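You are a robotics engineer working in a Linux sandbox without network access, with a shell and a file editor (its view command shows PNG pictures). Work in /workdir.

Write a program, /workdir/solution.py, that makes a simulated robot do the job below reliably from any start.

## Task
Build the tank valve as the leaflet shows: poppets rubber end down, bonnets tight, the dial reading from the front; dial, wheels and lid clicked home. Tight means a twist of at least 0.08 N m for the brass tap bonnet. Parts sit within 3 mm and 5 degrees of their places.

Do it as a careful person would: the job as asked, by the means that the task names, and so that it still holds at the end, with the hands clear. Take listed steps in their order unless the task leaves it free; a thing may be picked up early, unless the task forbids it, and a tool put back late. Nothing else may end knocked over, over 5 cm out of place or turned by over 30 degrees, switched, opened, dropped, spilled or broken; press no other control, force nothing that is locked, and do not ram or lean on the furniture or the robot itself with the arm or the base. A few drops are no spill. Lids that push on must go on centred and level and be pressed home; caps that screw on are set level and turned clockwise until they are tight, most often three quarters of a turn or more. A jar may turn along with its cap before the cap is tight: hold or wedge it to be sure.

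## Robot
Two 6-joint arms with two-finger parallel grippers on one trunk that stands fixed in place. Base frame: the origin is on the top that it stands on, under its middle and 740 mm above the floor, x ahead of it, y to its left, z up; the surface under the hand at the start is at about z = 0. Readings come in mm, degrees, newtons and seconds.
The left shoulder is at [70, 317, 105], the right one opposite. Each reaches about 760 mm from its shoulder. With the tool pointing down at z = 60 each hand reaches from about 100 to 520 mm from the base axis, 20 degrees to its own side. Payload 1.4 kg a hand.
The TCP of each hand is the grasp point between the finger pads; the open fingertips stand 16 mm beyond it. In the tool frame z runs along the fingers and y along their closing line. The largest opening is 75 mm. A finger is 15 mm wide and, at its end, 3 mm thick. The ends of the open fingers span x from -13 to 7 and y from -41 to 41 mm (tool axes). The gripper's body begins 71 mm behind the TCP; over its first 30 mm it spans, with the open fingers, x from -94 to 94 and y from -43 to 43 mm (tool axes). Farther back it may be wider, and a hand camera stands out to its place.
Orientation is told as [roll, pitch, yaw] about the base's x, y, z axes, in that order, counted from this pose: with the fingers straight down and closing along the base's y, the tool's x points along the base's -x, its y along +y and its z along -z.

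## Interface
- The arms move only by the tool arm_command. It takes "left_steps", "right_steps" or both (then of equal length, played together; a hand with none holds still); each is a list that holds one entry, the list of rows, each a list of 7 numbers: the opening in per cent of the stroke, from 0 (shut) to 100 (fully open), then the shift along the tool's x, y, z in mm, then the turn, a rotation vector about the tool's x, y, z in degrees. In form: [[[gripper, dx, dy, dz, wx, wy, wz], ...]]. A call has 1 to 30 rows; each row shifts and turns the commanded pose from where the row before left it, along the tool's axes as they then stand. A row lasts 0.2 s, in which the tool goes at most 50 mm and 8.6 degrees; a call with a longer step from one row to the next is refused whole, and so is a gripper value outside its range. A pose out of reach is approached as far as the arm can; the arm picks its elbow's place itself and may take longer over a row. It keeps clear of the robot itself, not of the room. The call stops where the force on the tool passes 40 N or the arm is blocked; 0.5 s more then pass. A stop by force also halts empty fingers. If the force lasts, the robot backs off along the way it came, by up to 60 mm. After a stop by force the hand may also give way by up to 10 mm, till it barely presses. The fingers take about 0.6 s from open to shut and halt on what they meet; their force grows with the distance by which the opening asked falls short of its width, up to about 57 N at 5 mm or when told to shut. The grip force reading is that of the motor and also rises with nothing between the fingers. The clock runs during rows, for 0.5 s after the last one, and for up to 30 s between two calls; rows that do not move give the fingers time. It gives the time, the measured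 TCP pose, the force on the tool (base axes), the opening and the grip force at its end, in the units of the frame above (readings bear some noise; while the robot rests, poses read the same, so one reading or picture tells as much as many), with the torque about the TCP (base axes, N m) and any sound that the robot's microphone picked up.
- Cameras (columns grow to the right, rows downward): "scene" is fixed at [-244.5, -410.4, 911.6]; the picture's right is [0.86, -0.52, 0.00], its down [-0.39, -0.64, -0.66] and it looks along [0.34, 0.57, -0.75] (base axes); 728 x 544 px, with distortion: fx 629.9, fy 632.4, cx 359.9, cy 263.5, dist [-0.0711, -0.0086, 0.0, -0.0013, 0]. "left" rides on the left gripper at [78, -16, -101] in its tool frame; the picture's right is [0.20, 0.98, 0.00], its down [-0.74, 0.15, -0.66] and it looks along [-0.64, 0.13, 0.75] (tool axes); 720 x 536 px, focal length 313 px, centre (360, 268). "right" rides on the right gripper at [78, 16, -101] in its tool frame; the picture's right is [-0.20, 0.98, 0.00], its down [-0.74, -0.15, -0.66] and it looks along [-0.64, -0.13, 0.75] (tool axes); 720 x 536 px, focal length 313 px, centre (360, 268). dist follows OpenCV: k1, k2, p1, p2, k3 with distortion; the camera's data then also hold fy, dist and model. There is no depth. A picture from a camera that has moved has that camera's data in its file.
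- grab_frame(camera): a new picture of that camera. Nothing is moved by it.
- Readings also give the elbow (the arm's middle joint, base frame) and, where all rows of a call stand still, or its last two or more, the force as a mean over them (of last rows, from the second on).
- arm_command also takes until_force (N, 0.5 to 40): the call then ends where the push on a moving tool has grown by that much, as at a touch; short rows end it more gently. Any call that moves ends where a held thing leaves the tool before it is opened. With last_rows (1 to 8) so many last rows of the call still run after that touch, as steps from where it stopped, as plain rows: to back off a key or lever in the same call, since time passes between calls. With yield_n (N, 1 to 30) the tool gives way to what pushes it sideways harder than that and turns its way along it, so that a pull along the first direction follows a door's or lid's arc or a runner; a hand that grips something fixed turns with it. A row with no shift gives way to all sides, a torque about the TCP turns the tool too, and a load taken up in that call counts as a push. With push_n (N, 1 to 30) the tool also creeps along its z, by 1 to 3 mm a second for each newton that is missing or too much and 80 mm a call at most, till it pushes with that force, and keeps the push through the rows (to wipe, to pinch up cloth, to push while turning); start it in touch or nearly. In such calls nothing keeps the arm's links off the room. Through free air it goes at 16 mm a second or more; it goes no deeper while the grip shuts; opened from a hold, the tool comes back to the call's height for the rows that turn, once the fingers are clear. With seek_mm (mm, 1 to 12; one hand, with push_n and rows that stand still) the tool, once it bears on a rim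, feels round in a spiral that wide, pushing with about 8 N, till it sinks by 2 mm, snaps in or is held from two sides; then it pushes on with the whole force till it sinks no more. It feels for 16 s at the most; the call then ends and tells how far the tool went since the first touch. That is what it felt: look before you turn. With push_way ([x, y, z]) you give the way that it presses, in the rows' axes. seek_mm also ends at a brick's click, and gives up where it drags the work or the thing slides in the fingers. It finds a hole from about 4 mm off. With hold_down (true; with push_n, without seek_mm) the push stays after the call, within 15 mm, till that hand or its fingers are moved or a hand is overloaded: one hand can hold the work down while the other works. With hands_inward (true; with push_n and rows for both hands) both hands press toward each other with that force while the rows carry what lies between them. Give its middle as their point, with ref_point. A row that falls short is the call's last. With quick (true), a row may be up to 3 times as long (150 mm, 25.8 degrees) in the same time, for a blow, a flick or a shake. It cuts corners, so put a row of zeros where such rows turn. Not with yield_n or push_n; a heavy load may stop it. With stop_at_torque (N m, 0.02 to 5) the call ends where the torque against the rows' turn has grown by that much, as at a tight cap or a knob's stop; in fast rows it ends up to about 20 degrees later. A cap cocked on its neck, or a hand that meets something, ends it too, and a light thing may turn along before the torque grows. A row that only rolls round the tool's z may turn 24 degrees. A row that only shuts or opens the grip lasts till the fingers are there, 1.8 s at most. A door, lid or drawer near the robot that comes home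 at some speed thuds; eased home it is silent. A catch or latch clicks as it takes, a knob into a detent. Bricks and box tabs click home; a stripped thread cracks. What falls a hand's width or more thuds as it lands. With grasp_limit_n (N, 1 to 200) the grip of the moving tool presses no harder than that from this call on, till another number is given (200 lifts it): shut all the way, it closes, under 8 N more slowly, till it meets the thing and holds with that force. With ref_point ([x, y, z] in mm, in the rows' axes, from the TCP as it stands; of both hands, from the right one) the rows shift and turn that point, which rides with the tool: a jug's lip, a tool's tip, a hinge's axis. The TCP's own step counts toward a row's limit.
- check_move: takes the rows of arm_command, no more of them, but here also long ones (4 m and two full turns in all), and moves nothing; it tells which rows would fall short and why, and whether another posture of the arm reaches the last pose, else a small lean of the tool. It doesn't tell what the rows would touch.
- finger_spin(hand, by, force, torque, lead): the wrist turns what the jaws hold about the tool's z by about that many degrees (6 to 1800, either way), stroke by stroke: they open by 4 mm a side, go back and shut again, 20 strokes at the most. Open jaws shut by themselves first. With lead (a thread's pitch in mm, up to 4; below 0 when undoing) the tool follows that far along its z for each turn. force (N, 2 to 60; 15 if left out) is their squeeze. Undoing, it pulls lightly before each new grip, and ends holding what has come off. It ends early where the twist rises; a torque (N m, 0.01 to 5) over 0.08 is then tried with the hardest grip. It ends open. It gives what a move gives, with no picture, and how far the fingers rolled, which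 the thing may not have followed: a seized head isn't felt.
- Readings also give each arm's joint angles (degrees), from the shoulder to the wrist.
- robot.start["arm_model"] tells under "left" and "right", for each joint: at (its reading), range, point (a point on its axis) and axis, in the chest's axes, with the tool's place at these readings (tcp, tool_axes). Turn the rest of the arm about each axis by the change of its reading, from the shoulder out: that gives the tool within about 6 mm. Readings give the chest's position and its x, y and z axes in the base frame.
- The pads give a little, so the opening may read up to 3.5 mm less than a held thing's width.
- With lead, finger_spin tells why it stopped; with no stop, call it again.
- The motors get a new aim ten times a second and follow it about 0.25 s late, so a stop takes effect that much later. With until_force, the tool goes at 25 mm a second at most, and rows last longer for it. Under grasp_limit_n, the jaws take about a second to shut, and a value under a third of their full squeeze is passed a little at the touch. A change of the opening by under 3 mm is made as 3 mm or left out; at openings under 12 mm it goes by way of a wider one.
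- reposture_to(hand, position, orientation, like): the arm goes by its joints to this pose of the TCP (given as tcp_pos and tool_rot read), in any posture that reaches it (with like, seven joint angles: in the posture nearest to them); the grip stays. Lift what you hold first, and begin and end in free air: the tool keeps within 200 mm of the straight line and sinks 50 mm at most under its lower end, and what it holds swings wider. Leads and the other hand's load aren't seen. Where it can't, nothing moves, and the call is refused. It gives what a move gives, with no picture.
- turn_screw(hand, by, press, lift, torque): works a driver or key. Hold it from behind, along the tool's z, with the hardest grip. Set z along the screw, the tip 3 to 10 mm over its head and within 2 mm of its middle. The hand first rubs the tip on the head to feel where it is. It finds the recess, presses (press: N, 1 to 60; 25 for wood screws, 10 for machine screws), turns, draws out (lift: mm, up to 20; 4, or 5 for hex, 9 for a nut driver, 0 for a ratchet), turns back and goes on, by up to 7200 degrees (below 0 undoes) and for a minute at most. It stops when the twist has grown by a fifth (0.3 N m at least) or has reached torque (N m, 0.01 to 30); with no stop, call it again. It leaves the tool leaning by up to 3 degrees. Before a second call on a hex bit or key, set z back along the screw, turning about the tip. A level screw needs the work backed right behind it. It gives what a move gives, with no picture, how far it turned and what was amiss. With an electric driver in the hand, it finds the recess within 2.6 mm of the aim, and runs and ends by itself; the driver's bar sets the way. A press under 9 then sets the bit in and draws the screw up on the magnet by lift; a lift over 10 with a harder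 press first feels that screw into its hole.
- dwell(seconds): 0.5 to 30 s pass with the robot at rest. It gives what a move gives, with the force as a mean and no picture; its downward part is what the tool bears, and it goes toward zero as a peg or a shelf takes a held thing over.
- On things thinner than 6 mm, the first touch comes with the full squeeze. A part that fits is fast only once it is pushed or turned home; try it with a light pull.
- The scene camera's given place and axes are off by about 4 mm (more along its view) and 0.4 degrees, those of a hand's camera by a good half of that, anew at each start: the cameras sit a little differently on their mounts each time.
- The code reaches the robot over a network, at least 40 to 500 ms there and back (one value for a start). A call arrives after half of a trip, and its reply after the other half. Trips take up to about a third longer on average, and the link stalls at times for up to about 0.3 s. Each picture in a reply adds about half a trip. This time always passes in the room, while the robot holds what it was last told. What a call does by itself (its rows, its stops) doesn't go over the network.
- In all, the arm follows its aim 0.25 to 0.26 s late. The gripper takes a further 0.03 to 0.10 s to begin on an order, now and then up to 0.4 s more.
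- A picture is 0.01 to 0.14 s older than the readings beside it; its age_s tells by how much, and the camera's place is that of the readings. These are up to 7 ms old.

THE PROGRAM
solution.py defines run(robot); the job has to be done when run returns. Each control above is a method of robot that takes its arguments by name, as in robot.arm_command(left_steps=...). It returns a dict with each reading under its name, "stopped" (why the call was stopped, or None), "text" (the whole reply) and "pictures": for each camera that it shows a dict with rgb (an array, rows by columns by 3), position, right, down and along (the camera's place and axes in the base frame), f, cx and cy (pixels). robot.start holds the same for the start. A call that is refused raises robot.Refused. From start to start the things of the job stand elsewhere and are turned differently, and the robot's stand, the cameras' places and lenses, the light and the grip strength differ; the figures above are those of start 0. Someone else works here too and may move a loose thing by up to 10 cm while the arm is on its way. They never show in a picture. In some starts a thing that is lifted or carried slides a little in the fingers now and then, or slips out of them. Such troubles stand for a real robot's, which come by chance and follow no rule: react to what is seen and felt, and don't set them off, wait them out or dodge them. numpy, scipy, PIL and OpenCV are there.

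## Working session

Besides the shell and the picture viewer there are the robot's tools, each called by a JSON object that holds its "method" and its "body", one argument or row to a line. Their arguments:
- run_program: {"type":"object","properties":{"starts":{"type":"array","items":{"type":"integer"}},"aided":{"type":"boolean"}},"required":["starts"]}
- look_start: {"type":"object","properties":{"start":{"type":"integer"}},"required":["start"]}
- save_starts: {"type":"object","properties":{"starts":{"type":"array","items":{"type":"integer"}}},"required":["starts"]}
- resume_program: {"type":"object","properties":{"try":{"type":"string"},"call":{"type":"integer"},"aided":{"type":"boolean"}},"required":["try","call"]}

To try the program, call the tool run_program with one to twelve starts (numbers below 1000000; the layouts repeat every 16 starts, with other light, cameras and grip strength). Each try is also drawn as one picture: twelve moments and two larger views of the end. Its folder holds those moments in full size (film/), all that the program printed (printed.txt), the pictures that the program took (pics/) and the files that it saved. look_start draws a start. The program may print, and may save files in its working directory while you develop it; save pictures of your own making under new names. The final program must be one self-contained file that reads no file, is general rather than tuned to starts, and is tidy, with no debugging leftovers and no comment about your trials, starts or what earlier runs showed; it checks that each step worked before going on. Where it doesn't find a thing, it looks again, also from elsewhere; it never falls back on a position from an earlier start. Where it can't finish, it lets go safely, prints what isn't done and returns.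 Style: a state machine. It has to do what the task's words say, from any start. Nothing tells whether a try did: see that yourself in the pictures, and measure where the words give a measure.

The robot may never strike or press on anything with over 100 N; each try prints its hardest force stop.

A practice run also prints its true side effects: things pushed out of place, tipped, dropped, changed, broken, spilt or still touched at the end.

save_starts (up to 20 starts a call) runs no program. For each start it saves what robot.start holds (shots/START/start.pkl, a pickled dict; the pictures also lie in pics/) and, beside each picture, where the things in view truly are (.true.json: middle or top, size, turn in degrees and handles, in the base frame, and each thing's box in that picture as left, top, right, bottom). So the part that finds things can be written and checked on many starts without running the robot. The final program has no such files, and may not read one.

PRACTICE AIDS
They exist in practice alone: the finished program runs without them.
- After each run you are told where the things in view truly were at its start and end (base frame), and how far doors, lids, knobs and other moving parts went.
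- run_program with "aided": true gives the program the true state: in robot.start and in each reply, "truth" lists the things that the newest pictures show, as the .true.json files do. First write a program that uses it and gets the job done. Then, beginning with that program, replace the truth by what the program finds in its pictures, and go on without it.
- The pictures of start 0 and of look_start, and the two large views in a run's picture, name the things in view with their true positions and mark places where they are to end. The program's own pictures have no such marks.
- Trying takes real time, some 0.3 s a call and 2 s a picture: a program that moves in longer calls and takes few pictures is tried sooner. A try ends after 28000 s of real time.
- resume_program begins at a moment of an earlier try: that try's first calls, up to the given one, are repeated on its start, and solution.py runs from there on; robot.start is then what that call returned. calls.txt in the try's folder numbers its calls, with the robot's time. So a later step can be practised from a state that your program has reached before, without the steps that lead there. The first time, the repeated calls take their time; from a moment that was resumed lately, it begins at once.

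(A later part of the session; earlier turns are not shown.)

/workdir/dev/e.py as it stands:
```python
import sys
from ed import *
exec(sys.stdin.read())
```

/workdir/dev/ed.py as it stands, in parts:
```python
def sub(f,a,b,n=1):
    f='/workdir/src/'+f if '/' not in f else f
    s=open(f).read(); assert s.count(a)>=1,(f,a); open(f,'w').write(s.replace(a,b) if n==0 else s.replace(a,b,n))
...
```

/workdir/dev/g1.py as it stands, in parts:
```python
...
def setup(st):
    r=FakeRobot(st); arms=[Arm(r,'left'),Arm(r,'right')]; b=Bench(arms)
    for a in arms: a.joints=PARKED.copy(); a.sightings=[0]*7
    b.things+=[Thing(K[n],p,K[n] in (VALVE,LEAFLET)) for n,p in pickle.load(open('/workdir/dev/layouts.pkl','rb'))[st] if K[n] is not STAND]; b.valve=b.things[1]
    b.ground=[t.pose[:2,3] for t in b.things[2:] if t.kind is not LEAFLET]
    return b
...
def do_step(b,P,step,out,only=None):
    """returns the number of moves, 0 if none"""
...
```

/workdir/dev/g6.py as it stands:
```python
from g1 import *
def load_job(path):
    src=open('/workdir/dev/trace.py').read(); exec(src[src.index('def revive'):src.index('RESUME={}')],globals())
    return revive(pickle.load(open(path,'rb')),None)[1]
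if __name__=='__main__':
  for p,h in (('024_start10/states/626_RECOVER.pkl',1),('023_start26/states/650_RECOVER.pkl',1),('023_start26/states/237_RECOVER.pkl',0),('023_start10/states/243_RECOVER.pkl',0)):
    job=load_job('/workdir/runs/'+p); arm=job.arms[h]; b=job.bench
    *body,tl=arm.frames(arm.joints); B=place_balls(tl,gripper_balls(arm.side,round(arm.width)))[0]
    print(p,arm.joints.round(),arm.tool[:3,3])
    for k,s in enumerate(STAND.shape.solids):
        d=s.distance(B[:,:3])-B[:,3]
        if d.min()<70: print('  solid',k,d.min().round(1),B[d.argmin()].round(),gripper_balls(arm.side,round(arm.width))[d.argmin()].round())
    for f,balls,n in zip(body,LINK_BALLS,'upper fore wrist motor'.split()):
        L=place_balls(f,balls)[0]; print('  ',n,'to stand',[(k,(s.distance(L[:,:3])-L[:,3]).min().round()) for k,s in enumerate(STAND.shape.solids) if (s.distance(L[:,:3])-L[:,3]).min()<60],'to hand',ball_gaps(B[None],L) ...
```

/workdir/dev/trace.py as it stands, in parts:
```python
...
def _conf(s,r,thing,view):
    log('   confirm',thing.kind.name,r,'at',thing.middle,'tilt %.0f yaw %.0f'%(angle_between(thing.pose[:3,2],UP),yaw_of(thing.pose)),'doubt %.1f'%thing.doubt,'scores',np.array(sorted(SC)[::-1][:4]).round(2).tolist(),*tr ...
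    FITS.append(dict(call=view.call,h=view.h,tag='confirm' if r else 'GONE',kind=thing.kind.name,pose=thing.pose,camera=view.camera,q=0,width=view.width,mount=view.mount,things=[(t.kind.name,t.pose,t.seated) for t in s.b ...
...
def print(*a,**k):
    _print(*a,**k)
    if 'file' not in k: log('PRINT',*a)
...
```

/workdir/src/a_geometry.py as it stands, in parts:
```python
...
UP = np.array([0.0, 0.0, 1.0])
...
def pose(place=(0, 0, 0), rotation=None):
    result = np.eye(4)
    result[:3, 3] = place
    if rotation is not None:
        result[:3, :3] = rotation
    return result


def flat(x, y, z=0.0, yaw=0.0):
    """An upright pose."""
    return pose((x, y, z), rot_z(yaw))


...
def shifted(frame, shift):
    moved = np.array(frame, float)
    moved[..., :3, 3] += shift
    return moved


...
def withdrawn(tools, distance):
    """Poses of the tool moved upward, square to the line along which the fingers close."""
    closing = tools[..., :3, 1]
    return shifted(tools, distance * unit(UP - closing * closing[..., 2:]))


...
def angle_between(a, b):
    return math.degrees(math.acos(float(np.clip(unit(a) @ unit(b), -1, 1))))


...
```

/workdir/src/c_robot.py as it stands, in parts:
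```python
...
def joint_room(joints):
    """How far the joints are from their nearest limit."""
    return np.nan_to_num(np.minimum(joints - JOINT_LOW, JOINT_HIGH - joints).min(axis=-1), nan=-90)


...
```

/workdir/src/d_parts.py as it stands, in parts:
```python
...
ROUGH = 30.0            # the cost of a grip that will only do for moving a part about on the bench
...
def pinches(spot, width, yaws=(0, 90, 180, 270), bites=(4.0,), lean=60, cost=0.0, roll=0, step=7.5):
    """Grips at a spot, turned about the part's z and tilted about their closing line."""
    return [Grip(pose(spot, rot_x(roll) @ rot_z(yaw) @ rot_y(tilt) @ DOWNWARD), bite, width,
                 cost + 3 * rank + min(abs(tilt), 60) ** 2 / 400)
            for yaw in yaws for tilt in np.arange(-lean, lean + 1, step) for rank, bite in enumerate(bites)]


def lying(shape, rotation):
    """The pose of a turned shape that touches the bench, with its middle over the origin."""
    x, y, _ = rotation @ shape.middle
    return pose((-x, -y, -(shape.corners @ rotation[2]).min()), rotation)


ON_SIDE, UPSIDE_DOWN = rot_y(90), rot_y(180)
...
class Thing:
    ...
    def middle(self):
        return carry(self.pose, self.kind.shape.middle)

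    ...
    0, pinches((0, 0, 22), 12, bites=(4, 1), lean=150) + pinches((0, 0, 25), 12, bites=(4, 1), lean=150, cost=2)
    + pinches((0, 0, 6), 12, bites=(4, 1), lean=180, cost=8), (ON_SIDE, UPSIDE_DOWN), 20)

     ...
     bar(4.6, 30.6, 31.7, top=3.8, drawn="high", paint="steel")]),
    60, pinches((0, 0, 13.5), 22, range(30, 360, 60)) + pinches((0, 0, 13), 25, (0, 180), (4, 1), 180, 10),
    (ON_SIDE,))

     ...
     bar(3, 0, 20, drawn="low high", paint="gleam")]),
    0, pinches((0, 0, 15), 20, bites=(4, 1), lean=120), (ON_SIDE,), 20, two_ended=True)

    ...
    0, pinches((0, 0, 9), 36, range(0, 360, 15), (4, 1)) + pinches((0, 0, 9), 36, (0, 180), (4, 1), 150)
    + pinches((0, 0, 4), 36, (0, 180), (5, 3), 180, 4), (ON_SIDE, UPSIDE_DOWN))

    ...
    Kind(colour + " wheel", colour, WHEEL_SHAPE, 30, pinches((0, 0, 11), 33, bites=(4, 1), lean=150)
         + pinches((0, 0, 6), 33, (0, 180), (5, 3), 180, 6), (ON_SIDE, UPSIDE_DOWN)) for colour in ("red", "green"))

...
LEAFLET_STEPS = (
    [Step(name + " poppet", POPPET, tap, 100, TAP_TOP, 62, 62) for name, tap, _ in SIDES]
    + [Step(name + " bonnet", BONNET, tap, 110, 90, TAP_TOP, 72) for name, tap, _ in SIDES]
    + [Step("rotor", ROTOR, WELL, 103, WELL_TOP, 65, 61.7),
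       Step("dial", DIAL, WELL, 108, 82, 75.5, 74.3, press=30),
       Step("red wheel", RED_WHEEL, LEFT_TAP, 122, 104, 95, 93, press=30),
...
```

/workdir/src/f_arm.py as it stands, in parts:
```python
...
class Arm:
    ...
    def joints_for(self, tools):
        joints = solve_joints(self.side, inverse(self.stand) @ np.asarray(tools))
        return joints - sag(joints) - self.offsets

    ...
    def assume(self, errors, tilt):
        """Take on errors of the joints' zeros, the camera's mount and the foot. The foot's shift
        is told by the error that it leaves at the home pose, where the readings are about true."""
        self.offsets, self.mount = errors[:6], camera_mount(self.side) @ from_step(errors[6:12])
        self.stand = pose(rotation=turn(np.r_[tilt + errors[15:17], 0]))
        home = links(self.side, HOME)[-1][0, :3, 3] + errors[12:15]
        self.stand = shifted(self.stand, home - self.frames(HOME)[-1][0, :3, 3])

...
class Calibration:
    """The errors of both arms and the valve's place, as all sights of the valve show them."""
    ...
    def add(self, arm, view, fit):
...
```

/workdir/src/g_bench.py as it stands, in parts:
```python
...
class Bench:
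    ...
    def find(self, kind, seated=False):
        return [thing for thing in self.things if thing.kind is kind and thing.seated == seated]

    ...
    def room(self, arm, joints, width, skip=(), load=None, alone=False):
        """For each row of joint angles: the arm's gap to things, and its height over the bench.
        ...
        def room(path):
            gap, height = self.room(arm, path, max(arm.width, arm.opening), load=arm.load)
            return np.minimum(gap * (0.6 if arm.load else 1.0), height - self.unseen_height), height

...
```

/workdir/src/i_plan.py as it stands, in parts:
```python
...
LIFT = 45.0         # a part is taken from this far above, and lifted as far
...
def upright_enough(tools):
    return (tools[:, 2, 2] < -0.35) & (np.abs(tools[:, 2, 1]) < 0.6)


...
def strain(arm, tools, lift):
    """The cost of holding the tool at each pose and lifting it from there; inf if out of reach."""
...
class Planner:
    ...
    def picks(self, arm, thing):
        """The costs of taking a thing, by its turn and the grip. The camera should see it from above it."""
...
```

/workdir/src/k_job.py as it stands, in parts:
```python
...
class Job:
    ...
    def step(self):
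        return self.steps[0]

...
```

{"method": "run_program", "body": {
  "starts": [154,155,156,157,158,159,160,161,162,163,164,165]
}}

```text
start 154: the program ran to its end; ended at 1192 s after 653 calls; force stops 0; side effects: none; picture: runs/027_start154/film.png
truly, at the start (base frame, mm): tap poppet middle [372.0, -285.0, 24.0], turned -28.0 degrees; tap poppet middle [408.0, -304.0, 24.0], turned -28.0 degrees; gauge magnet rotor middle [254.0, -361.0, 10.0], turned -95.0 degrees; yellow valve housing middle [753.0, 14.0, 38.0], turned -171.0 degrees; vent hose stub middle [615.0, -125.0, 19.0], turned -141.0 degrees; vent hose stub middle [750.0, -116.0, 19.0], turned -120.0 degrees; brass tap bonnet middle [221.0, -121.0, 16.0], turned -10.0 degrees; red hand wheel middle [318.0, -23.0, 8.0], turned 99.0 degrees; brass tap bonnet middle [121.0, -170.0, 11.0], turned -95.0 degrees; green hand wheel middle [313.0, -101.0, 8.0], turned 142.0 degrees; level dial middle [109.0, -92.0, 8.0], turned -1.0 degrees; clear housing lid middle [221.0, 137.0, 14.0], turned 46.0 degrees; small drilled block middle [390.0, -294.0, 11.0], turned -28.0 degrees; tank valve leaflet middle [595.0, 227.0, 133.0], turned -4.0 degrees
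truly, at the end (base frame, mm): yellow valve housing middle [500.0, -85.0, 78.0], turned 0.0 degrees; vent hose stub middle [423.0, -85.0, 97.0], turned -180.0 degrees; vent hose stub middle [578.0, -85.0, 97.0], turned 0.0 degrees; brass tap bonnet middle [473.0, -71.0, 88.0], turned -150.0 degrees; red hand wheel middle [473.0, -71.0, 101.0], turned 60.0 degrees; green hand wheel middle [527.0, -71.0, 101.0], turned -89.0 degrees; level dial middle [500.0, -107.0, 82.0], turned 1.0 degrees; clear housing lid middle [500.0, -85.0, 123.0], turned 0.0 degrees; small drilled block middle [390.0, -294.0, 11.0], turned -28.0 degrees
Setback: the fingers did not get down to the hose stub
The valve is built.

start 155: the program ran to its end; ended at 1006 s after 490 calls; force stops 0; side effects: none; picture: runs/027_start155/film.png
truly, at the start (base frame, mm): tap poppet middle [151.0, 169.0, 24.0], turned -78.0 degrees; tap poppet middle [151.0, 38.0, 14.0], turned 49.0 degrees; gauge magnet rotor middle [273.0, 406.0, 10.0], turned -171.0 degrees; yellow valve housing middle [295.0, -298.0, 38.0], turned 22.0 degrees; vent hose stub middle [431.0, -361.0, 19.0], turned 116.0 degrees; vent hose stub middle [84.0, -142.0, 19.0], turned -46.0 degrees; brass tap bonnet middle [327.0, 180.0, 16.0], turned -67.0 degrees; red hand wheel middle [184.0, -82.0, 8.0], turned 45.0 degrees; brass tap bonnet middle [220.0, 304.0, 11.0], turned 159.0 degrees; green hand wheel middle [427.0, 380.0, 8.0], turned -163.0 degrees; level dial middle [336.0, 251.0, 8.0], turned -99.0 degrees; clear housing lid middle [460.0, 208.0, 14.0], turned 76.0 degrees; tank valve leaflet middle [608.0, -154.0, 133.0], turned -94.0 degrees; small drilled block middle [155.0, 150.0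, 11.0], turned -78.0 degrees
truly, at the end (base frame, mm): yellow valve housing middle [315.0, 0.0, 78.0], turned -90.0 degrees; vent hose stub middle [315.0, -78.0, 97.0], turned -90.0 degrees; vent hose stub middle [316.0, 78.0, 97.0], turned 90.0 degrees; brass tap bonnet middle [329.0, 27.0, 88.0], turned -59.0 degrees; red hand wheel middle [329.0, 27.0, 101.0], turned 120.0 degrees; level dial middle [293.0, 0.0, 82.0], turned -90.0 degrees; clear housing lid middle [315.0, 0.0, 123.0], turned 90.0 degrees
Setback: the housing has slid in the fingers
The valve is built.

start 156: the program ran to its end; ended at 1147 s after 482 calls; force stops 1, the hardest at 40 N; side effects: none; picture: runs/027_start156/film.png
truly, at the start (base frame, mm): tap poppet middle [258.0, 93.0, 24.0], turned -116.0 degrees; tap poppet middle [241.0, 57.0, 24.0], turned -116.0 degrees; gauge magnet rotor middle [529.0, 166.0, 10.0], turned 70.0 degrees; yellow valve housing middle [295.0, -315.0, 38.0], turned 166.0 degrees; vent hose stub middle [317.0, -473.0, 19.0], turned -67.0 degrees; vent hose stub middle [148.0, -333.0, 19.0], turned -160.0 degrees; brass tap bonnet middle [159.0, 81.0, 11.0], turned -100.0 degrees; red hand wheel middle [174.0, -34.0, 8.0], turned -28.0 degrees; brass tap bonnet middle [374.0, 174.0, 11.0], turned -1.0 degrees; green hand wheel middle [220.0, 345.0, 8.0], turned -178.0 degrees; clear housing lid middle [566.0, 54.0, 14.0], turned 89.0 degrees; tank valve leaflet middle [578.0, -294.0, 133.0], turned -94.0 degrees; small drilled block middle [250.0, 75.0, 11.0], turned -116.0 degrees
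truly, at the end (base frame, mm): yellow valve housing middle [315.0, -100.0, 78.0], turned -90.0 degrees; vent hose stub middle [315.0, -23.0, 97.0], turned 90.0 degrees; vent hose stub middle [316.0, -178.0, 97.0], turned -90.0 degrees; brass tap bonnet middle [329.0, -73.0, 88.0], turned -59.0 degrees; red hand wheel middle [329.0, -73.0, 101.0], turned -30.0 degrees; brass tap bonnet middle [329.0, -127.0, 88.0], turned -179.0 degrees; level dial middle [293.0, -100.0, 82.0], turned -90.0 degrees; clear housing lid middle [315.0, -100.0, 123.0], turned 90.0 degrees
Setback: the bonnet has slipped out of the fingers
Setback: the left arm did not arrive (stopped in row 3 (left hand): the force on the tool passed its limit at 40 N (the readings are from after the stop); the commanded pose is now the measured one)
The valve is built.

start 157: the program ran to its end; ended at 506 s after 228 calls; force stops 0; side effects: none; picture: runs/027_start157/film.png
truly, at the start (base frame, mm): tap poppet middle [343.0, 198.0, 24.0], turned -76.0 degrees; tap poppet middle [195.0, 52.0, 14.0], turned -32.0 degrees; gauge magnet rotor middle [97.0, 68.0, 10.0], turned -91.0 degrees; yellow valve housing middle [275.0, -241.0, 38.0], turned -123.0 degrees; vent hose stub middle [414.0, -225.0, 19.0], turned -68.0 degrees; vent hose stub middle [465.0, -409.0, 19.0], turned -30.0 degrees; brass tap bonnet middle [180.0, 197.0, 16.0], turned -120.0 degrees; red hand wheel middle [460.0, -96.0, 8.0], turned -166.0 degrees; brass tap bonnet middle [160.0, 357.0, 11.0], turned 24.0 degrees; green hand wheel middle [461.0, 48.0, 8.0], turned -164.0 degrees; level dial middle [219.0, 416.0, 8.0], turned 135.0 degrees; clear housing lid middle [481.0, 376.0, 14.0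], turned 107.0 degrees; small drilled block middle [348.0, 179.0, 11.0], turned -76.0 degrees; tank valve leaflet middle [617.0, -28.0, 133.0], turned -92.0 degrees
truly, at the end (base frame, mm): yellow valve housing middle [275.0, -241.0, 38.0], turned -123.0 degrees; vent hose stub middle [414.0, -225.0, 19.0], turned -68.0 degrees; vent hose stub middle [465.0, -409.0, 19.0], turned -30.0 degrees; brass tap bonnet middle [329.0, 27.0, 88.0], turned 0.0 degrees; red hand wheel middle [460.0, -96.0, 8.0], turned -166.0 degrees; brass tap bonnet middle [160.0, 357.0, 11.0], turned 24.0 degrees; green hand wheel middle [461.0, 48.0, 8.0], turned -164.0 degrees; level dial middle [219.0, 416.0, 8.0], turned 135.0 degrees; clear housing lid middle [481.0, 376.0, 14.0], turned 107.0 degrees; small drilled block middle [348.0, 179.0, 11.0], turned -76.0 degrees
Setback: no arm can bring the right bonnet to its place
Setback: no arm can bring the right bonnet to its place
Setback: no arm can bring the right bonnet to its place
Setback: no arm can bring the right bonnet to its place
Setback: no arm can bring the right bonnet to its place
Setback: no arm can bring the right bonnet to its place
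Setback: no arm can bring the right bonnet to its place
Setback: no arm can bring the right bonnet to its place
Setback: no arm can bring the right bonnet to its place
Setback: no arm can bring the right bonnet to its place
Setback: no arm can bring the right bonnet to its place
Setback: no arm can bring the right bonnet to its place
Setback: no arm can bring the right bonnet to its place
Setback: no arm can bring the right bonnet to its place
Setback: no arm can bring the right bonnet to its place
Setback: no arm can bring the right bonnet to its place
Setback: no arm can bring the right bonnet to its place
Setback: no arm can bring the right bonnet to its place
Setback: no arm can bring the right bonnet to its place
Setback: no arm can bring the right bonnet to its place
Setback: no arm can bring the right bonnet to its place
Setback: no arm can bring the right bonnet to its place
Setback: no arm can bring the right bonnet to its place
Setback: no arm can bring the right bonnet to its place
Not done: right bonnet, rotor, dial, red wheel, green wheel, housing, left hose stub, right hose stub, lid

start 158: the program ran to its end; ended at 1016 s after 445 calls; force stops 0; side effects: none; picture: runs/027_start158/film.png
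truly, at the start (base frame, mm): tap poppet middle [128.0, -10.0, 24.0], turned -119.0 degrees; tap poppet middle [109.0, -45.0, 24.0], turned -119.0 degrees; gauge magnet rotor middle [336.0, -13.0, 10.0], turned 57.0 degrees; yellow valve housing middle [83.0, -614.0, 38.0], turned 24.0 degrees; vent hose stub middle [409.0, -454.0, 19.0], turned 54.0 degrees; brass tap bonnet middle [173.0, 106.0, 16.0], turned -85.0 degrees; red hand wheel middle [341.0, -84.0, 8.0], turned 81.0 degrees; brass tap bonnet middle [380.0, 244.0, 11.0], turned 87.0 degrees; green hand wheel middle [149.0, -208.0, 8.0], turned 24.0 degrees; level dial middle [265.0, 206.0, 8.0], turned -152.0 degrees; clear housing lid middle [480.0, 112.0, 14.0], turned -64.0 degrees; tank valve leaflet middle [624.0, -258.0, 133.0], turned -85.0 degrees; small drilled block middle [118.0, -27.0, 11.0], turned -119.0 degrees
truly, at the end (base frame, mm): yellow valve housing middle [315.0, -200.0, 78.0], turned -90.0 degrees; vent hose stub middle [316.0, -123.0, 97.0], turned 90.0 degrees; vent hose stub middle [315.0, -278.0, 97.0], turned -90.0 degrees; brass tap bonnet middle [329.0, -173.0, 88.0], turned -120.0 degrees; red hand wheel middle [329.0, -173.0, 101.0], turned 150.0 degrees; brass tap bonnet middle [329.0, -227.0, 88.0], turned 124.0 degrees; green hand wheel middle [329.0, -227.0, 101.0], turned -90.0 degrees; level dial middle [293.0, -200.0, 82.0], turned -90.0 degrees; clear housing lid middle [315.0, -200.0, 123.0], turned 180.0 degrees
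The valve is built.

start 159: the program ran to its end; ended at 921 s after 444 calls; force stops 0; side effects: none; picture: runs/027_start159/film.png
truly, at the start (base frame, mm): tap poppet middle [163.0, 62.0, 24.0], turned -70.0 degrees; tap poppet middle [245.0, 32.0, 14.0], turned 101.0 degrees; gauge magnet rotor middle [352.0, 215.0, 10.0], turned 166.0 degrees; yellow valve housing middle [352.0, -361.0, 38.0], turned -18.0 degrees; vent hose stub middle [131.0, -465.0, 19.0], turned -7.0 degrees; vent hose stub middle [464.0, -98.0, 19.0], turned -26.0 degrees; brass tap bonnet middle [287.0, 78.0, 11.0], turned 119.0 degrees; red hand wheel middle [145.0, -133.0, 8.0], turned 3.0 degrees; brass tap bonnet middle [273.0, 192.0, 11.0], turned 91.0 degrees; green hand wheel middle [198.0, 205.0, 8.0], turned 23.0 degrees; level dial middle [437.0, 302.0, 8.0], turned -114.0 degrees; clear housing lid middle [508.0, 160.0, 14.0], turned 144.0 degrees; tank valve leaflet middle [642.0, -175.0, 133.0], turned -85.0 degrees; small drilled block middle [170.0, 43.0, 11.0], turned -70.0 degrees
truly, at the end (base frame, mm): yellow valve housing middle [315.0, -100.0, 78.0], turned 90.0 degrees; vent hose stub middle [315.0, -23.0, 97.0], turned 90.0 degrees; vent hose stub middle [316.0, -178.0, 97.0], turned -90.0 degrees; brass tap bonnet middle [329.0, -73.0, 88.0], turned 60.0 degrees; red hand wheel middle [329.0, -73.0, 101.0], turned 60.0 degrees; brass tap bonnet middle [329.0, -127.0, 88.0], turned -180.0 degrees; green hand wheel middle [329.0, -127.0, 101.0], turned -150.0 degrees; level dial middle [293.0, -100.0, 82.0], turned -90.0 degrees; clear housing lid middle [315.0, -100.0, 123.0], turned 90.0 degrees
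The valve is built.

start 160: the program ran to its end; ended at 847 s after 423 calls; force stops 0; side effects: none; picture: runs/027_start160/film.png
truly, at the start (base frame, mm): tap poppet middle [156.0, 453.0, 24.0], turned -73.0 degrees; tap poppet middle [168.0, 415.0, 24.0], turned -73.0 degrees; gauge magnet rotor middle [340.0, 667.0, 10.0], turned -47.0 degrees; yellow valve housing middle [380.0, 0.0, 38.0], turned -169.0 degrees; vent hose stub middle [245.0, 59.0, 19.0], turned 179.0 degrees; vent hose stub middle [126.0, -158.0, 19.0], turned -62.0 degrees; brass tap bonnet middle [268.0, 510.0, 11.0], turned 38.0 degrees; red hand wheel middle [478.0, 231.0, 8.0], turned -73.0 degrees; brass tap bonnet middle [217.0, 573.0, 11.0], turned -135.0 degrees; green hand wheel middle [89.0, 641.0, 8.0], turned -93.0 degrees; level dial middle [302.0, 571.0, 8.0], turned -82.0 degrees; clear housing lid middle [426.0, 495.0, 14.0], turned -82.0 degrees; small drilled block middle [162.0, 434.0, 11.0], turned -73.0 degrees
truly, at the end (base frame, mm): yellow valve housing middle [315.0, 250.0, 78.0], turned -90.0 degrees; vent hose stub middle [316.0, 173.0, 97.0], turned -90.0 degrees; vent hose stub middle [315.0, 328.0, 97.0], turned 90.0 degrees; brass tap bonnet middle [329.0, 223.0, 88.0], turned -120.0 degrees; red hand wheel middle [329.0, 277.0, 101.0], turned 120.0 degrees; brass tap bonnet middle [329.0, 277.0, 88.0], turned 120.0 degrees; green hand wheel middle [329.0, 223.0, 101.0], turned 60.0 degrees; level dial middle [293.0, 250.0, 82.0], turned -91.0 degrees; clear housing lid middle [315.0, 250.0, 123.0], turned -90.0 degrees
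The valve is built.

start 161: the program ran to its end; ended at 992 s after 489 calls; force stops 0; side effects: none; picture: runs/027_start161/film.png
truly, at the start (base frame, mm): tap poppet middle [187.0, -86.0, 24.0], turned -94.0 degrees; tap poppet middle [333.0, -135.0, 14.0], turned -8.0 degrees; yellow valve housing middle [135.0, -530.0, 38.0], turned 45.0 degrees; vent hose stub middle [374.0, -459.0, 19.0], turned 172.0 degrees; vent hose stub middle [199.0, -747.0, 19.0], turned 72.0 degrees; brass tap bonnet middle [275.0, -43.0, 16.0], turned -129.0 degrees; red hand wheel middle [406.0, -183.0, 8.0], turned 66.0 degrees; brass tap bonnet middle [188.0, 34.0, 11.0], turned 152.0 degrees; green hand wheel middle [382.0, 188.0, 8.0], turned -90.0 degrees; level dial middle [358.0, 63.0, 8.0], turned -79.0 degrees; clear housing lid middle [520.0, 37.0, 14.0], turned -76.0 degrees; tank valve leaflet middle [596.0, -353.0, 133.0], turned -91.0 degrees; small drilled block middle [186.0, -106.0, 11.0], turned -94.0 degrees
truly, at the end (base frame, mm): tap poppet middle [329.0, -273.0, 76.0], turned -97.0 degrees; tap poppet middle [329.0, -327.0, 76.0], turned 22.0 degrees; gauge magnet rotor middle [293.0, -300.0, 72.0], turned -112.0 degrees; yellow valve housing middle [315.0, -300.0, 78.0], turned 90.0 degrees; vent hose stub middle [315.0, -222.0, 97.0], turned 90.0 degrees; vent hose stub middle [315.0, -377.0, 97.0], turned -90.0 degrees; red hand wheel middle [329.0, -273.0, 101.0], turned 90.0 degrees; brass tap bonnet middle [329.0, -327.0, 88.0], turned -120.0 degrees; green hand wheel middle [329.0, -327.0, 101.0], turned -120.0 degrees; level dial middle [293.0, -300.0, 82.0], turned -89.0 degrees; clear housing lid middle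 [315.0, -300.0, 123.0], turned -90.0 degrees
Setback: the green wheel has slid in the fingers
The valve is built.

start 162: the program ran to its end; ended at 878 s after 441 calls; force stops 0; side effects: none; picture: runs/027_start162/film.png
truly, at the start (base frame, mm): tap poppet middle [125.0, 6.0, 24.0], turned -77.0 degrees; tap poppet middle [171.0, -82.0, 14.0], turned -155.0 degrees; gauge magnet rotor middle [362.0, 300.0, 10.0], turned 77.0 degrees; yellow valve housing middle [378.0, -347.0, 38.0], turned 87.0 degrees; vent hose stub middle [236.0, -237.0, 19.0], turned 119.0 degrees; vent hose stub middle [350.0, -483.0, 19.0], turned 30.0 degrees; brass tap bonnet middle [319.0, 83.0, 16.0], turned -98.0 degrees; red hand wheel middle [455.0, 4.0, 8.0], turned 51.0 degrees; brass tap bonnet middle [154.0, 176.0, 16.0], turned -51.0 degrees; green hand wheel middle [278.0, 326.0, 8.0], turned 77.0 degrees; level dial middle [318.0, 187.0, 8.0], turned 148.0 degrees; clear housing lid middle [455.0, 144.0, 14.0], turned 33.0 degrees; tank valve leaflet middle [578.0, -278.0, 133.0], turned -89.0 degrees; small drilled block middle [129.0, -14.0, 11.0], turned -77.0 degrees
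truly, at the end (base frame, mm): yellow valve housing middle [315.0, -100.0, 78.0], turned 90.0 degrees; vent hose stub middle [314.0, -178.0, 97.0], turned -90.0 degrees; vent hose stub middle [316.0, -22.0, 97.0], turned 90.0 degrees; brass tap bonnet middle [329.0, -73.0, 88.0], turned -120.0 degrees; red hand wheel middle [329.0, -73.0, 101.0], turned 30.0 degrees; level dial middle [293.0, -100.0, 82.0], turned -91.0 degrees; clear housing lid middle [315.0, -100.0, 123.0], turned -90.0 degrees
The valve is built.

start 163: the program ran to its end; ended at 1164 s after 513 calls; force stops 0; side effects: none; picture: runs/027_start163/film.png
truly, at the start (base frame, mm): tap poppet middle [174.0, 80.0, 24.0], turned -76.0 degrees; tap poppet middle [192.0, -69.0, 14.0], turned 35.0 degrees; yellow valve housing middle [425.0, -323.0, 38.0], turned -149.0 degrees; vent hose stub middle [406.0, -459.0, 19.0], turned 43.0 degrees; vent hose stub middle [125.0, -496.0, 19.0], turned -94.0 degrees; brass tap bonnet middle [328.0, 185.0, 16.0], turned -104.0 degrees; red hand wheel middle [129.0, -86.0, 8.0], turned -86.0 degrees; brass tap bonnet middle [173.0, 272.0, 11.0], turned 11.0 degrees; green hand wheel middle [50.0, 98.0, 8.0], turned 27.0 degrees; level dial middle [321.0, 236.0, 8.0], turned -94.0 degrees; clear housing lid middle [446.0, 119.0, 14.0], turned 174.0 degrees; tank valve leaflet middle [653.0, -135.0, 133.0], turned -91.0 degrees; small drilled block middle [179.0, 60.0, 11.0], turned -76.0 degrees
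truly, at the end (base frame, mm): yellow valve housing middle [315.0, -100.0, 78.0], turned -90.0 degrees; vent hose stub middle [315.0, -22.0, 97.0], turned 90.0 degrees; vent hose stub middle [314.0, -177.0, 97.0], turned -91.0 degrees; brass tap bonnet middle [329.0, -73.0, 88.0], turned -60.0 degrees; red hand wheel middle [329.0, -73.0, 101.0], turned -90.0 degrees; brass tap bonnet middle [329.0, -127.0, 88.0], turned 179.0 degrees; level dial middle [293.0, -100.0, 82.0], turned -91.0 degrees; clear housing lid middle [315.0, -100.0, 123.0], turned 90.0 degrees
Setback: the right bonnet does not go in
The valve is built.

start 164: the program ran to its end; ended at 873 s after 437 calls; force stops 0; side effects: none; picture: runs/027_start164/film.png
truly, at the start (base frame, mm): tap poppet middle [352.0, 145.0, 24.0], turned -69.0 degrees; tap poppet middle [366.0, 108.0, 24.0], turned -69.0 degrees; gauge magnet rotor middle [416.0, 47.0, 10.0], turned -100.0 degrees; yellow valve housing middle [429.0, -302.0, 38.0], turned -80.0 degrees; vent hose stub middle [143.0, -159.0, 19.0], turned 24.0 degrees; vent hose stub middle [276.0, -590.0, 19.0], turned 37.0 degrees; brass tap bonnet middle [162.0, 96.0, 16.0], turned -123.0 degrees; red hand wheel middle [219.0, 57.0, 8.0], turned 32.0 degrees; brass tap bonnet middle [311.0, 212.0, 11.0], turned -179.0 degrees; green hand wheel middle [169.0, 227.0, 8.0], turned -150.0 degrees; level dial middle [410.0, 297.0, 8.0], turned -120.0 degrees; clear housing lid middle [593.0, 174.0, 14.0], turned -88.0 degrees; small drilled block middle [359.0, 126.0, 11.0], turned -69.0 degrees; tank valve leaflet middle [667.0, -224.0, 133.0], turned -90.0 degrees
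truly, at the end (base frame, mm): yellow valve housing middle [315.0, -100.0, 78.0], turned -90.0 degrees; vent hose stub middle [315.0, -178.0, 97.0], turned -90.0 degrees; vent hose stub middle [314.0, -23.0, 97.0], turned 90.0 degrees; brass tap bonnet middle [329.0, -73.0, 88.0], turned 180.0 degrees; red hand wheel middle [329.0, -73.0, 101.0], turned 90.0 degrees; brass tap bonnet middle [329.0, -127.0, 88.0], turned 180.0 degrees; green hand wheel middle [329.0, -127.0, 101.0], turned -180.0 degrees; level dial middle [293.0, -100.0, 82.0], turned -90.0 degrees; clear housing lid middle [315.0, -100.0, 123.0], turned -180.0 degrees
The valve is built.

start 165: the program ran to its end; ended at 804 s after 418 calls; force stops 0; side effects: none; picture: runs/027_start165/film.png
truly, at the start (base frame, mm): tap poppet middle [276.0, -59.0, 24.0], turned -54.0 degrees; tap poppet middle [357.0, -152.0, 14.0], turned -14.0 degrees; gauge magnet rotor middle [356.0, 123.0, 10.0], turned -149.0 degrees; yellow valve housing middle [150.0, -520.0, 38.0], turned -148.0 degrees; vent hose stub middle [402.0, -553.0, 19.0], turned -39.0 degrees; vent hose stub middle [499.0, -360.0, 19.0], turned 6.0 degrees; brass tap bonnet middle [166.0, 28.0, 11.0], turned 174.0 degrees; red hand wheel middle [262.0, -166.0, 8.0], turned 27.0 degrees; brass tap bonnet middle [262.0, 18.0, 16.0], turned -57.0 degrees; green hand wheel middle [467.0, 64.0, 8.0], turned 99.0 degrees; level dial middle [255.0, 75.0, 8.0], turned 20.0 degrees; clear housing lid middle [457.0, -83.0, 14.0], turned 179.0 degrees; tank valve leaflet middle [660.0, -353.0, 133.0], turned -89.0 degrees; small drilled block middle [287.0, -75.0, 11.0], turned -54.0 degrees
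truly, at the end (base frame, mm): tap poppet middle [329.0, -273.0, 76.0], turned 140.0 degrees; tap poppet middle [329.0, -327.0, 76.0], turned -44.0 degrees; gauge magnet rotor middle [293.0, -300.0, 72.0], turned 151.0 degrees; yellow valve housing middle [315.0, -300.0, 78.0], turned -90.0 degrees; vent hose stub middle [316.0, -378.0, 97.0], turned -90.0 degrees; vent hose stub middle [315.0, -223.0, 97.0], turned 90.0 degrees; brass tap bonnet middle [329.0, -327.0, 88.0], turned -119.0 degrees; red hand wheel middle [329.0, -273.0, 101.0], turned -60.0 degrees; brass tap bonnet middle [329.0, -273.0, 88.0], turned -60.0 degrees; green hand wheel middle [329.0, -327.0, 101.0], turned 59.0 degrees; level dial middle [293.0, -300.0, 82.0], turned -89.0 degrees; clear housing lid middle [315.0, -300.0, 123.0], turned -180.0 degrees
The valve is built.
```

```bash
cd /workdir && grep -c BUG runs/027*/log.txt | grep -v ":0"; grep "bonnet" runs/027_start157/log.txt | grep "FOUND\|confirm" | cut -c1-130 | head -12; grep -h "MOVE right bonnet" runs/0{19,21,25}_start{141,125,109}/log.txt 2>/dev/null | cut -c1-140; ls runs/027_start157/states | tr '\n' ' ' | cut -c1-300; cat > dev/g8.py <<'P'
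from g6 import *
import glob
p=sys.argv[1]
job=load_job('/workdir/runs/'+p); b=job.bench; P=job.planner
for t in b.things: print(t.kind.name,t.middle.round(),'tilt %.0f'%angle_between(t.pose[:3,2],UP),'axis',t.pose[:3,2].round(2),t.seated)
for t in b.find(job.step.kind):
    for arm in b.arms:
        c=P.picks(arm,t); print(arm.name,'picks',c.min(),np.isfinite(c).sum())
        grips,poses=t.kind.grips,t.pose@t.turns
        tools=(poses[:,None]@np.array([g.tool for g in grips])).reshape(-1,4,4)
        s=strain(arm,tools,LIFT); print('  upright',upright_enough(tools).sum(),'reach',np.isfinite(s).sum(),'reach0',(upright_enough(tools)&(joint_room(arm.joints_for(tools))>3)).sum())
        seen=set()
        for i in np.flatnonzero(upright_enough(tools)):
            g=grips[i%len(grips)]; j=arm.joints_for(tools[i:i+1]); key=tuple(tools[i].round(1).ravel())
            if key in seen or not np.isfinite(j).all() or abs(tools[i,2,1])>.1: continue
            seen.add(key)
            if g.bite==4: print('   w',g.width,'z',tools[i,:3,2].round(2),'x',tools[i,:3,0].round(2),'q',j[0].round(),'room',joint_room(j).round(),joint_room(arm.joints_for(withdrawn(tools[i:i+1],LIFT))).round(),np.round(b.room(arm,j,g.width+9,alone=True)).ravel())
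P
cd dev; OMP_NUM_THREADS=1 python3 g8.py 027_start157/states/$(ls ../runs/027_start157/states | grep PLAN | sed -n 4p) | cut -c1-170 | head -70
```

```text
 105 c35     FOUND in 17 bonnet [180.7 197.2  16.2] tilt 0 yaw -0 doubt 2.0
 105 c35     FOUND in 17 bonnet [161.5 356.1  10.9] tilt 90 yaw 25 doubt 3.8
 306 c86     confirm bonnet True at [181.2 198.   16.3] tilt 0 yaw -121 doubt 1.1 scores [0.74, 0.74, 0.74, 0.74]
 412 c169    FOUND in 169 bonnet [163.8 356.1  10.9] tilt 90 yaw 24 doubt 3.5
 415 c171    FOUND in 171 bonnet [163.  357.8  10.9] tilt 90 yaw 24 doubt 3.4
 418 c173    FOUND in 173 bonnet [161.2 357.2  10.9] tilt 90 yaw 24 doubt 3.0
 420 c175    FOUND in 175 bonnet [161.  356.9  10.9] tilt 90 yaw 24 doubt 3.6
 428 c180    FOUND in 180 bonnet [159.7 357.1  10.9] tilt 90 yaw 25 doubt 1.1
 437 c186    FOUND in 186 bonnet [158.9 357.4  10.9] tilt 90 yaw 25 doubt 1.2
 446 c192    FOUND in 192 bonnet [160.8 356.9  10.9] tilt 90 yaw 22 doubt 1.2
 450 c195    FOUND in 195 bonnet [160.6 358.9  10.9] tilt 90 yaw 24 doubt 3.1
 453 c197    FOUND in 197 bonnet [161.3 359.5  10.9] tilt 90 yaw 24 doubt 3.2
 477 c159 MOVE right bonnet left cost 67.0 from [164.  358.4  10.9] tilt 30/60 w 25 bite 1 final
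041_PLAN.pkl 049_INSERT.pkl 061_CHECK.pkl 062_PLAN.pkl 070_INSERT.pkl 083_CHECK.pkl 084_PLAN.pkl 092_INSERT.pkl 101_CHECK.pkl 102_SCREW.pkl 165_CHECK.pkl 166_PLAN.pkl 166_RECOVER.pkl 169_PLAN.pkl 169_RECOVER.pkl 171_PLAN.pkl 171_RECOVER.pkl 173_PLAN.pkl 173_RECOVER.pkl 175_PLAN.pkl 175_RECOVER.pkl 1
robot's stand [ 20.   0. 380.] tilt 0 axis [0. 0. 1.] True
valve [316.   1.  38.] tilt 0 axis [0. 0. 1.] True
leaflet [623. -22. 132.] tilt 0 axis [0. 0. 1.] True
housing [ 274. -242.   38.] tilt 0 axis [0. 0. 1.] False
red wheel [460. -96.   8.] tilt 0 axis [0. 0. 1.] False
rotor [97. 69. 10.] tilt 0 axis [0. 0. 1.] False
hose stub [ 414. -224.   19.] tilt 0 axis [0. 0. 1.] False
green wheel [462.  49.   8.] tilt 0 axis [0. 0. 1.] False
bonnet [162. 356.  11.] tilt 90 axis [0.91 0.42 0.  ] False
hose stub [ 463. -411.   19.] tilt 0 axis [0. 0. 1.] False
lid [482. 377.  13.] tilt 0 axis [0. 0. 1.] False
dial [220. 416.   8.] tilt 0 axis [0. 0. 1.] False
poppet [330.  27.  76.] tilt 0 axis [ 0.   -0.01  1.  ] True
drilled block [348. 178.  11.] tilt 0 axis [0. 0. 1.] False
poppet [330. -26.  77.] tilt 0 axis [ 0.   -0.01  1.  ] True
bonnet [329.  28.  89.] tilt 1 axis [-0.01 -0.01  1.  ] True
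left picks inf 0
  upright 272 reach 92 reach0 142
   w 25 z [ 0.84  0.39 -0.38] x [-0.35 -0.16 -0.92] q [ 169.   -9.  169.   82.   77. -175.] room [-57.] [-57.] [-61. -38.]
   w 25 z [ 0.79  0.37 -0.5 ] x [-0.45 -0.21 -0.87] q [ 175.  -27.  169.   92.   73. -170.] room [-52.] [-52.] [-50. -18.]
   w 25 z [ 0.72  0.33 -0.61] x [-0.55 -0.26 -0.79] q [-167.  -45.  167.   99.   61. -154.] room [-36.] [-36.] [-51.   2.]
   w 25 z [ 0.64  0.3  -0.71] x [-0.64 -0.3  -0.71] q [-96. -82. 162.  78.  49. -65.] room [6.] [8.] [-47.   4.]
   w 25 z [ 0.55  0.26 -0.79] x [-0.72 -0.33 -0.61] q [-51. -83. 161.  63.  76. -21.] room [5.] [12.] [-49.   4.]
   w 25 z [ 0.45  0.21 -0.87] x [-0.79 -0.37 -0.5 ] q [-39. -71. 160.  59.  84. -13.] room [15.] [22.] [-45.   5.]
   w 25 z [ 0.35  0.16 -0.92] x [-0.84 -0.39 -0.38] q [-35. -59. 157.  56.  87.  -9.] room [18.] [24.] [-40.   5.]
   w 25 z [ 0.23  0.11 -0.97] x [-0.88 -0.41 -0.26] q [-32. -47. 154.  55.  89.  -7.] room [21.] [23.] [-35.   6.]
   w 25 z [ 0.12  0.06 -0.99] x [-0.9  -0.42 -0.13] q [-31. -36. 151.  55.  90.  -6.] room [24.] [22.] [-37.   6.]
   w 25 z [ 0.  0. -1.] x [-0.91 -0.42  0.  ] q [-30. -26. 147.  56.  91.  -5.] room [28.] [21.] [-36.   7.]
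   w 25 z [-0.12 -0.06 -0.99] x [-0.9  -0.42  0.13] q [-29. -17. 143.  57.  91.  -4.] room [31.] [19.] [-36.   6.]
   w 25 z [-0.23 -0.11 -0.97] x [-0.88 -0.41  0.26] q [-29.  -7. 140.  60.  92.  -4.] room [28.] [16.] [-28.   5.]
   w 25 z [-0.35 -0.16 -0.92] x [-0.84 -0.39  0.38] q [-29.   1. 136.  62.  92.  -3.] room [26.] [14.] [-16.   4.]
   w 25 z [-0.45 -0.21 -0.87] x [-0.79 -0.37  0.5 ] q [-28.  10. 132.  65.  92.  -3.] room [23.] [11.] [-3.  4.]
   w 25 z [-0.55 -0.26 -0.79] x [-0.72 -0.33  0.61] q [-28.  18. 128.  69.  93.  -2.] room [19.] [9.] [-2.  3.]
   w 25 z [-0.64 -0.3  -0.71] x [-0.64 -0.3   0.71] q [-28.  26. 124.  72.  93.  -2.] room [16.] [6.] [-13.  -7.]
   w 25 z [-0.72 -0.33 -0.61] x [-0.55 -0.26  0.79] q [-28.  33. 121.  76.  93.  -1.] room [12.] [3.] [-15. -21.]
   w 25 z [-0.79 -0.37 -0.5 ] x [-0.45 -0.21  0.87] q [-28.  40. 117.  79.  93.  -1.] room [9.] [0.] [-17. -39.]
   w 25 z [-0.84 -0.39 -0.38] x [-0.35 -0.16  0.92] q [-28.  47. 114.  83.  93.  -1.] room [5.] [-3.] [-17. -66.]
   w 25 z [-0.84 -0.39 -0.38] x [ 0.35  0.16 -0.92] q [-28.  28. 123.  93.  93. 179.] room [-61.] [-61.] [  4. -38.]
   w 25 z [-0.79 -0.37 -0.5 ] x [ 0.45  0.21 -0.87] q [-28.  21. 127.  90.  93. 179.] room [-61.] [-61.] [  4. -18.]
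   w 25 z [-0.72 -0.33 -0.61] x [ 0.55  0.26 -0.79] q [-28.  13. 130.  87.  93. 178.] room [-60.] [-60.] [4. 2.]
   w 25 z [-0.64 -0.3  -0.71] x [ 0.64  0.3  -0.71] q [-29.   4. 134.  83.  93. 178.] room [-60.] [-60.] [4. 4.]
   w 25 z [-0.55 -0.26 -0.79] x [ 0.72  0.33 -0.61] q [-29.  -4. 138.  81.  93. 177.] room [-59.] [-59.] [4. 4.]
   w 25 z [-0.45 -0.21 -0.87] x [ 0.79  0.37 -0.5 ] q [-30. -13. 142.  78.  93. 176.] room [-58.] [-58.] [0. 5.]
   w 25 z [-0.35 -0.16 -0.92] x [ 0.84  0.39 -0.38] q [-31. -23. 146.  76.  93. 175.] room [-57.] [-57.] [-13.   5.]
   w 25 z [-0.23 -0.11 -0.97] x [ 0.88  0.41 -0.26] q [-32. -33. 150.  75.  93. 174.] room [-56.] [-56.] [-24.   6.]
   w 25 z [-0.12 -0.06 -0.99] x [ 0.9   0.42 -0.13] q [-34. -43. 153.  75.  92. 171.] room [-53.] [-54.] [-37.   6.]
   w 25 z [ 0. -0. -1.] x [0.91 0.42 0.  ] q [-37. -55. 156.  75.  91. 168.] room [-50.] [-50.] [-49.   7.]
   w 25 z [ 0.12  0.06 -0.99] x [0.9  0.42 0.13] q [-46. -66. 159.  77.  88. 159.] room [-41.] [-42.] [-48.   6.]
   w 25 z [ 0.23  0.11 -0.97] x [0.88 0.41 0.26] q [-74. -76. 161.  81.  80. 131.] room [-13.] [-16.] [-55.   5.]
   w 25 z [ 0.35  0.16 -0.92] x [0.84 0.39 0.38] q [-154.  -65.  164.   90.   73.   49.] room [-6.] [-11.] [-54.   4.]
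   w 25 z [ 0.45  0.21 -0.87] x [0.79 0.37 0.5 ] q [179. -49. 167.  85.  79.  21.] room [-6.] [-10.] [-62.   4.]
   w 25 z [ 0.55  0.26 -0.79] x [0.72 0.33 0.61] q [171. -33. 169.  76.  81.  12.] room [2.] [-5.] [-67.   3.]
   w 25 z [ 0.64  0.3  -0.71] x [0.64 0.3  0.71] q [167. -15. 169.  66.  81.   8.] room [6.] [1.] [-62.  -7.]
   w 25 z [ 0.72  0.33 -0.61] x [0.55 0.26 0.79] q [165.   2. 168.  57.  82.   6.] room [7.] [8.] [-56. -21.]
   w 25 z [ 0.79  0.37 -0.5 ] x [0.45 0.21 0.87] q [164.  18. 166.  51.  82.   4.] room [9.] [9.] [-52. -39.]
   w 25 z [ 0.84  0.39 -0.38] x [0.35 0.16 0.92] q [164.  33. 163.  47.  82.   3.] room [9.] [9.] [-46. -66.]
right picks inf 0
  upright 272 reach 0 reach0 0
   w 25 z [ 0.84  0.39 -0.38] x [0.35 0.16 0.92] q [  95.   82.   31.   32.  150. -131.] room [-13.] [-13.] [-46. -49.]
```

```bash
cd /workdir && python3 dev/e.py <<'E'
sub('d_parts.py','''def lying(shape, rotation):''','''def end_to_end(length):
    """Grips along the axis of a part that lies on its side."""
    return pinches((0, 0, length / 2), length, (0, 180), (3,), 180, ROUGH, roll=90, step=15)


def lying(shape, rotation):''')
sub('d_parts.py','''    + pinches((0, 0, 6), 12, bites=(4, 1), lean=180, cost=8), (ON_SIDE, UPSIDE_DOWN), 20)''','''    + pinches((0, 0, 6), 12, bites=(4, 1), lean=180, cost=8) + end_to_end(28), (ON_SIDE, UPSIDE_DOWN), 20)''')
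sub('d_parts.py','''    60, pinches((0, 0, 13.5), 22, range(30, 360, 60)) + pinches((0, 0, 13), 25, (0, 180), (4, 1), 180, 10),
    (ON_SIDE,))''','''    60, pinches((0, 0, 13.5), 22, range(30, 360, 60)) + pinches((0, 0, 13), 25, (0, 180), (4, 1), 180, 10)
    + end_to_end(32), (ON_SIDE,))''')
sub('d_parts.py','''pinches((0, 0, 15), 20, bites=(4, 1), lean=120), (ON_SIDE,), 20''','''pinches((0, 0, 15), 20, bites=(4, 1), lean=120) + end_to_end(20), (ON_SIDE,), 20''')
sub('d_parts.py','''(5, 3), 180, 4), (ON_SIDE, UPSIDE_DOWN))''','''(5, 3), 180, 4) + end_to_end(15), (ON_SIDE, UPSIDE_DOWN))''')
sub('d_parts.py','''         + pinches((0, 0, 6), 33, (0, 180), (5, 3), 180, 6), (ON_SIDE, UPSIDE_DOWN)) for colour in ("red", "green"))''','''         + pinches((0, 0, 6), 33, (0, 180), (5, 3), 180, 6) + end_to_end(16), (ON_SIDE, UPSIDE_DOWN))
    for colour in ("red", "green"))''')
E
cat dev/g2.py; cat > dev/g9.py <<'P'
from g1 import *
def go(a):
    st,seed=a; b=setup(st); P=Planner(b); out=[]; rng=np.random.default_rng(seed*100+st)
    sh=rng.normal(0,2.5,2)
    for t in b.things[1:]:
        t.pose=shifted(pose(t.middle)@flat(0,0,0,rng.normal(0,2)*(not t.seated))@pose(-t.middle)@t.pose,np.r_[sh+rng.normal(0,1.5,2),0])
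    for arm in b.arms: arm.assume(rng.normal(0,1,17)*np.array(Calibration.ARM_SPREAD)*.8,np.array([0,-1.]))
    for step in LEAFLET_STEPS: do_step(b,P,step,out)
    return f'{st}/{seed}',[o for o in out if 'NO PLAN' in o or float(o.split('cost')[1].split()[0])>float(os.environ.get('C',65))]
if __name__=='__main__':
    n=int(sys.argv[1])
    with Pool(2) as p:
        for k,o in p.imap(go,[(st,s) for st in ([int(a) for a in sys.argv[2:]] or range(16)) for s in range(n)]):
            for l in o: print(k,l[:135],flush=True)
P
cd dev; time C=40 OMP_NUM_THREADS=1 python3 g9.py 8 13
```

```text
"""g2.py kind n : random poses of a part on the bench, in a random layout; how many have no plan?"""
from g1 import *
def go(a):
    name,seed=a; rng=np.random.default_rng(seed); st=int(rng.choice([s for s in range(16) if s!=10])); b=setup(st); P=Planner(b)
    step=[s for s in LEAFLET_STEPS if s.kind.name==name][-1]
    for s in LEAFLET_STEPS[:LEAFLET_STEPS.index(step)]:
        t=b.find(s.kind)[0]; t.pose=s.seat(b.base(s).pose,s.home); t.seated=True
    t=b.find(step.kind)[0]; home=t.pose[:2,3]; rests=t.kind.rests
    while True:
        w=rng.integers(len(rests)); base=home if rng.random()<.6 else home+(b.valve.pose[:2,3]-home)*rng.random()
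        a=rng.uniform(0,6.28); p=base+rng.uniform(0,120)*np.array([math.cos(a),math.sin(a)])
        t.pose=flat(*p,0,rng.uniform(0,360))@rests[w]
        pts=carry(t.pose,t.kind.shape.skin)
        if b.within(t.middle) and t.middle[0]>0 and b.gaps(np.c_[pts,0*pts[:,0]][None],[t])[0]>float(os.environ.get('GAP',0.5)): break
    p0=t.middle.round(); y0=yaw_of(t.pose@inverse(rests[w])); gap=b.gaps(np.c_[pts,0*pts[:,0]][None],[t])[0]; out=[]; t0=time.time(); n=do_step(b,P,step,out,t)
    d=[round(norm(p0[:2]-foot(s)[:2,3])) for s in (-1,1)]
    return n,f'{name} seed {seed} lay {st} rest {w} at {p0[:2]} yaw {y0:.0f} feet {d} valve {norm(p0[:2]-b.valve.pose[:2,3]):.0f} gap {gap:.0f} {time.time()-t0:.0f}s '+(('\n'+'\n'.join(out)) if os.environ.get('V') else '')
if __name__=='__main__':
    if os.environ.get('V'): print(go((sys.argv[1],int(sys.argv[2])))[1]); sys.exit()
    with Pool(2) as p:
        for name in sys.argv[2:]:
            R=p.map(go,[(name,s) for s in range(int(sys.argv[1]))]); print(name,np.bincount([n for n,_ in R]))
            for n,o in R:
                if n==0: print('  ',o)
13/0   right bonnet     bonnet left  cost  68.3 from [152. 343.] tilt 30/60 w 25 bite 4  0.5s
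13/1   right bonnet     bonnet left  cost  66.6 from [151. 351.] tilt 30/60 w 25 bite 4  0.3s
13/2   right bonnet     bonnet left  cost  69.2 from [148. 348.] tilt 30/60 w 25 bite 4  0.4s
13/3   right bonnet     bonnet left  cost  73.5 from [145. 352.] tilt 30/60 w 25 bite 1  0.5s
13/4   right bonnet     bonnet left  cost  74.5 from [149. 347.] tilt 30/60 w 25 bite 4  0.4s
13/5   right bonnet     bonnet left  cost  70.4 from [145. 351.] tilt 30/60 w 25 bite 4  0.5s
13/6   right bonnet     bonnet left  cost  85.9 from [148. 351.] tilt 15/15 w 25 bite 4 RELAY [254. 158.  11.] 90>90 0.3s
13/7   right bonnet     bonnet left  cost  73.7 from [140. 347.] tilt 30/60 w 25 bite 4  0.4s
real	0m26.993s
user	0m51.287s
sys	0m1.153s
```

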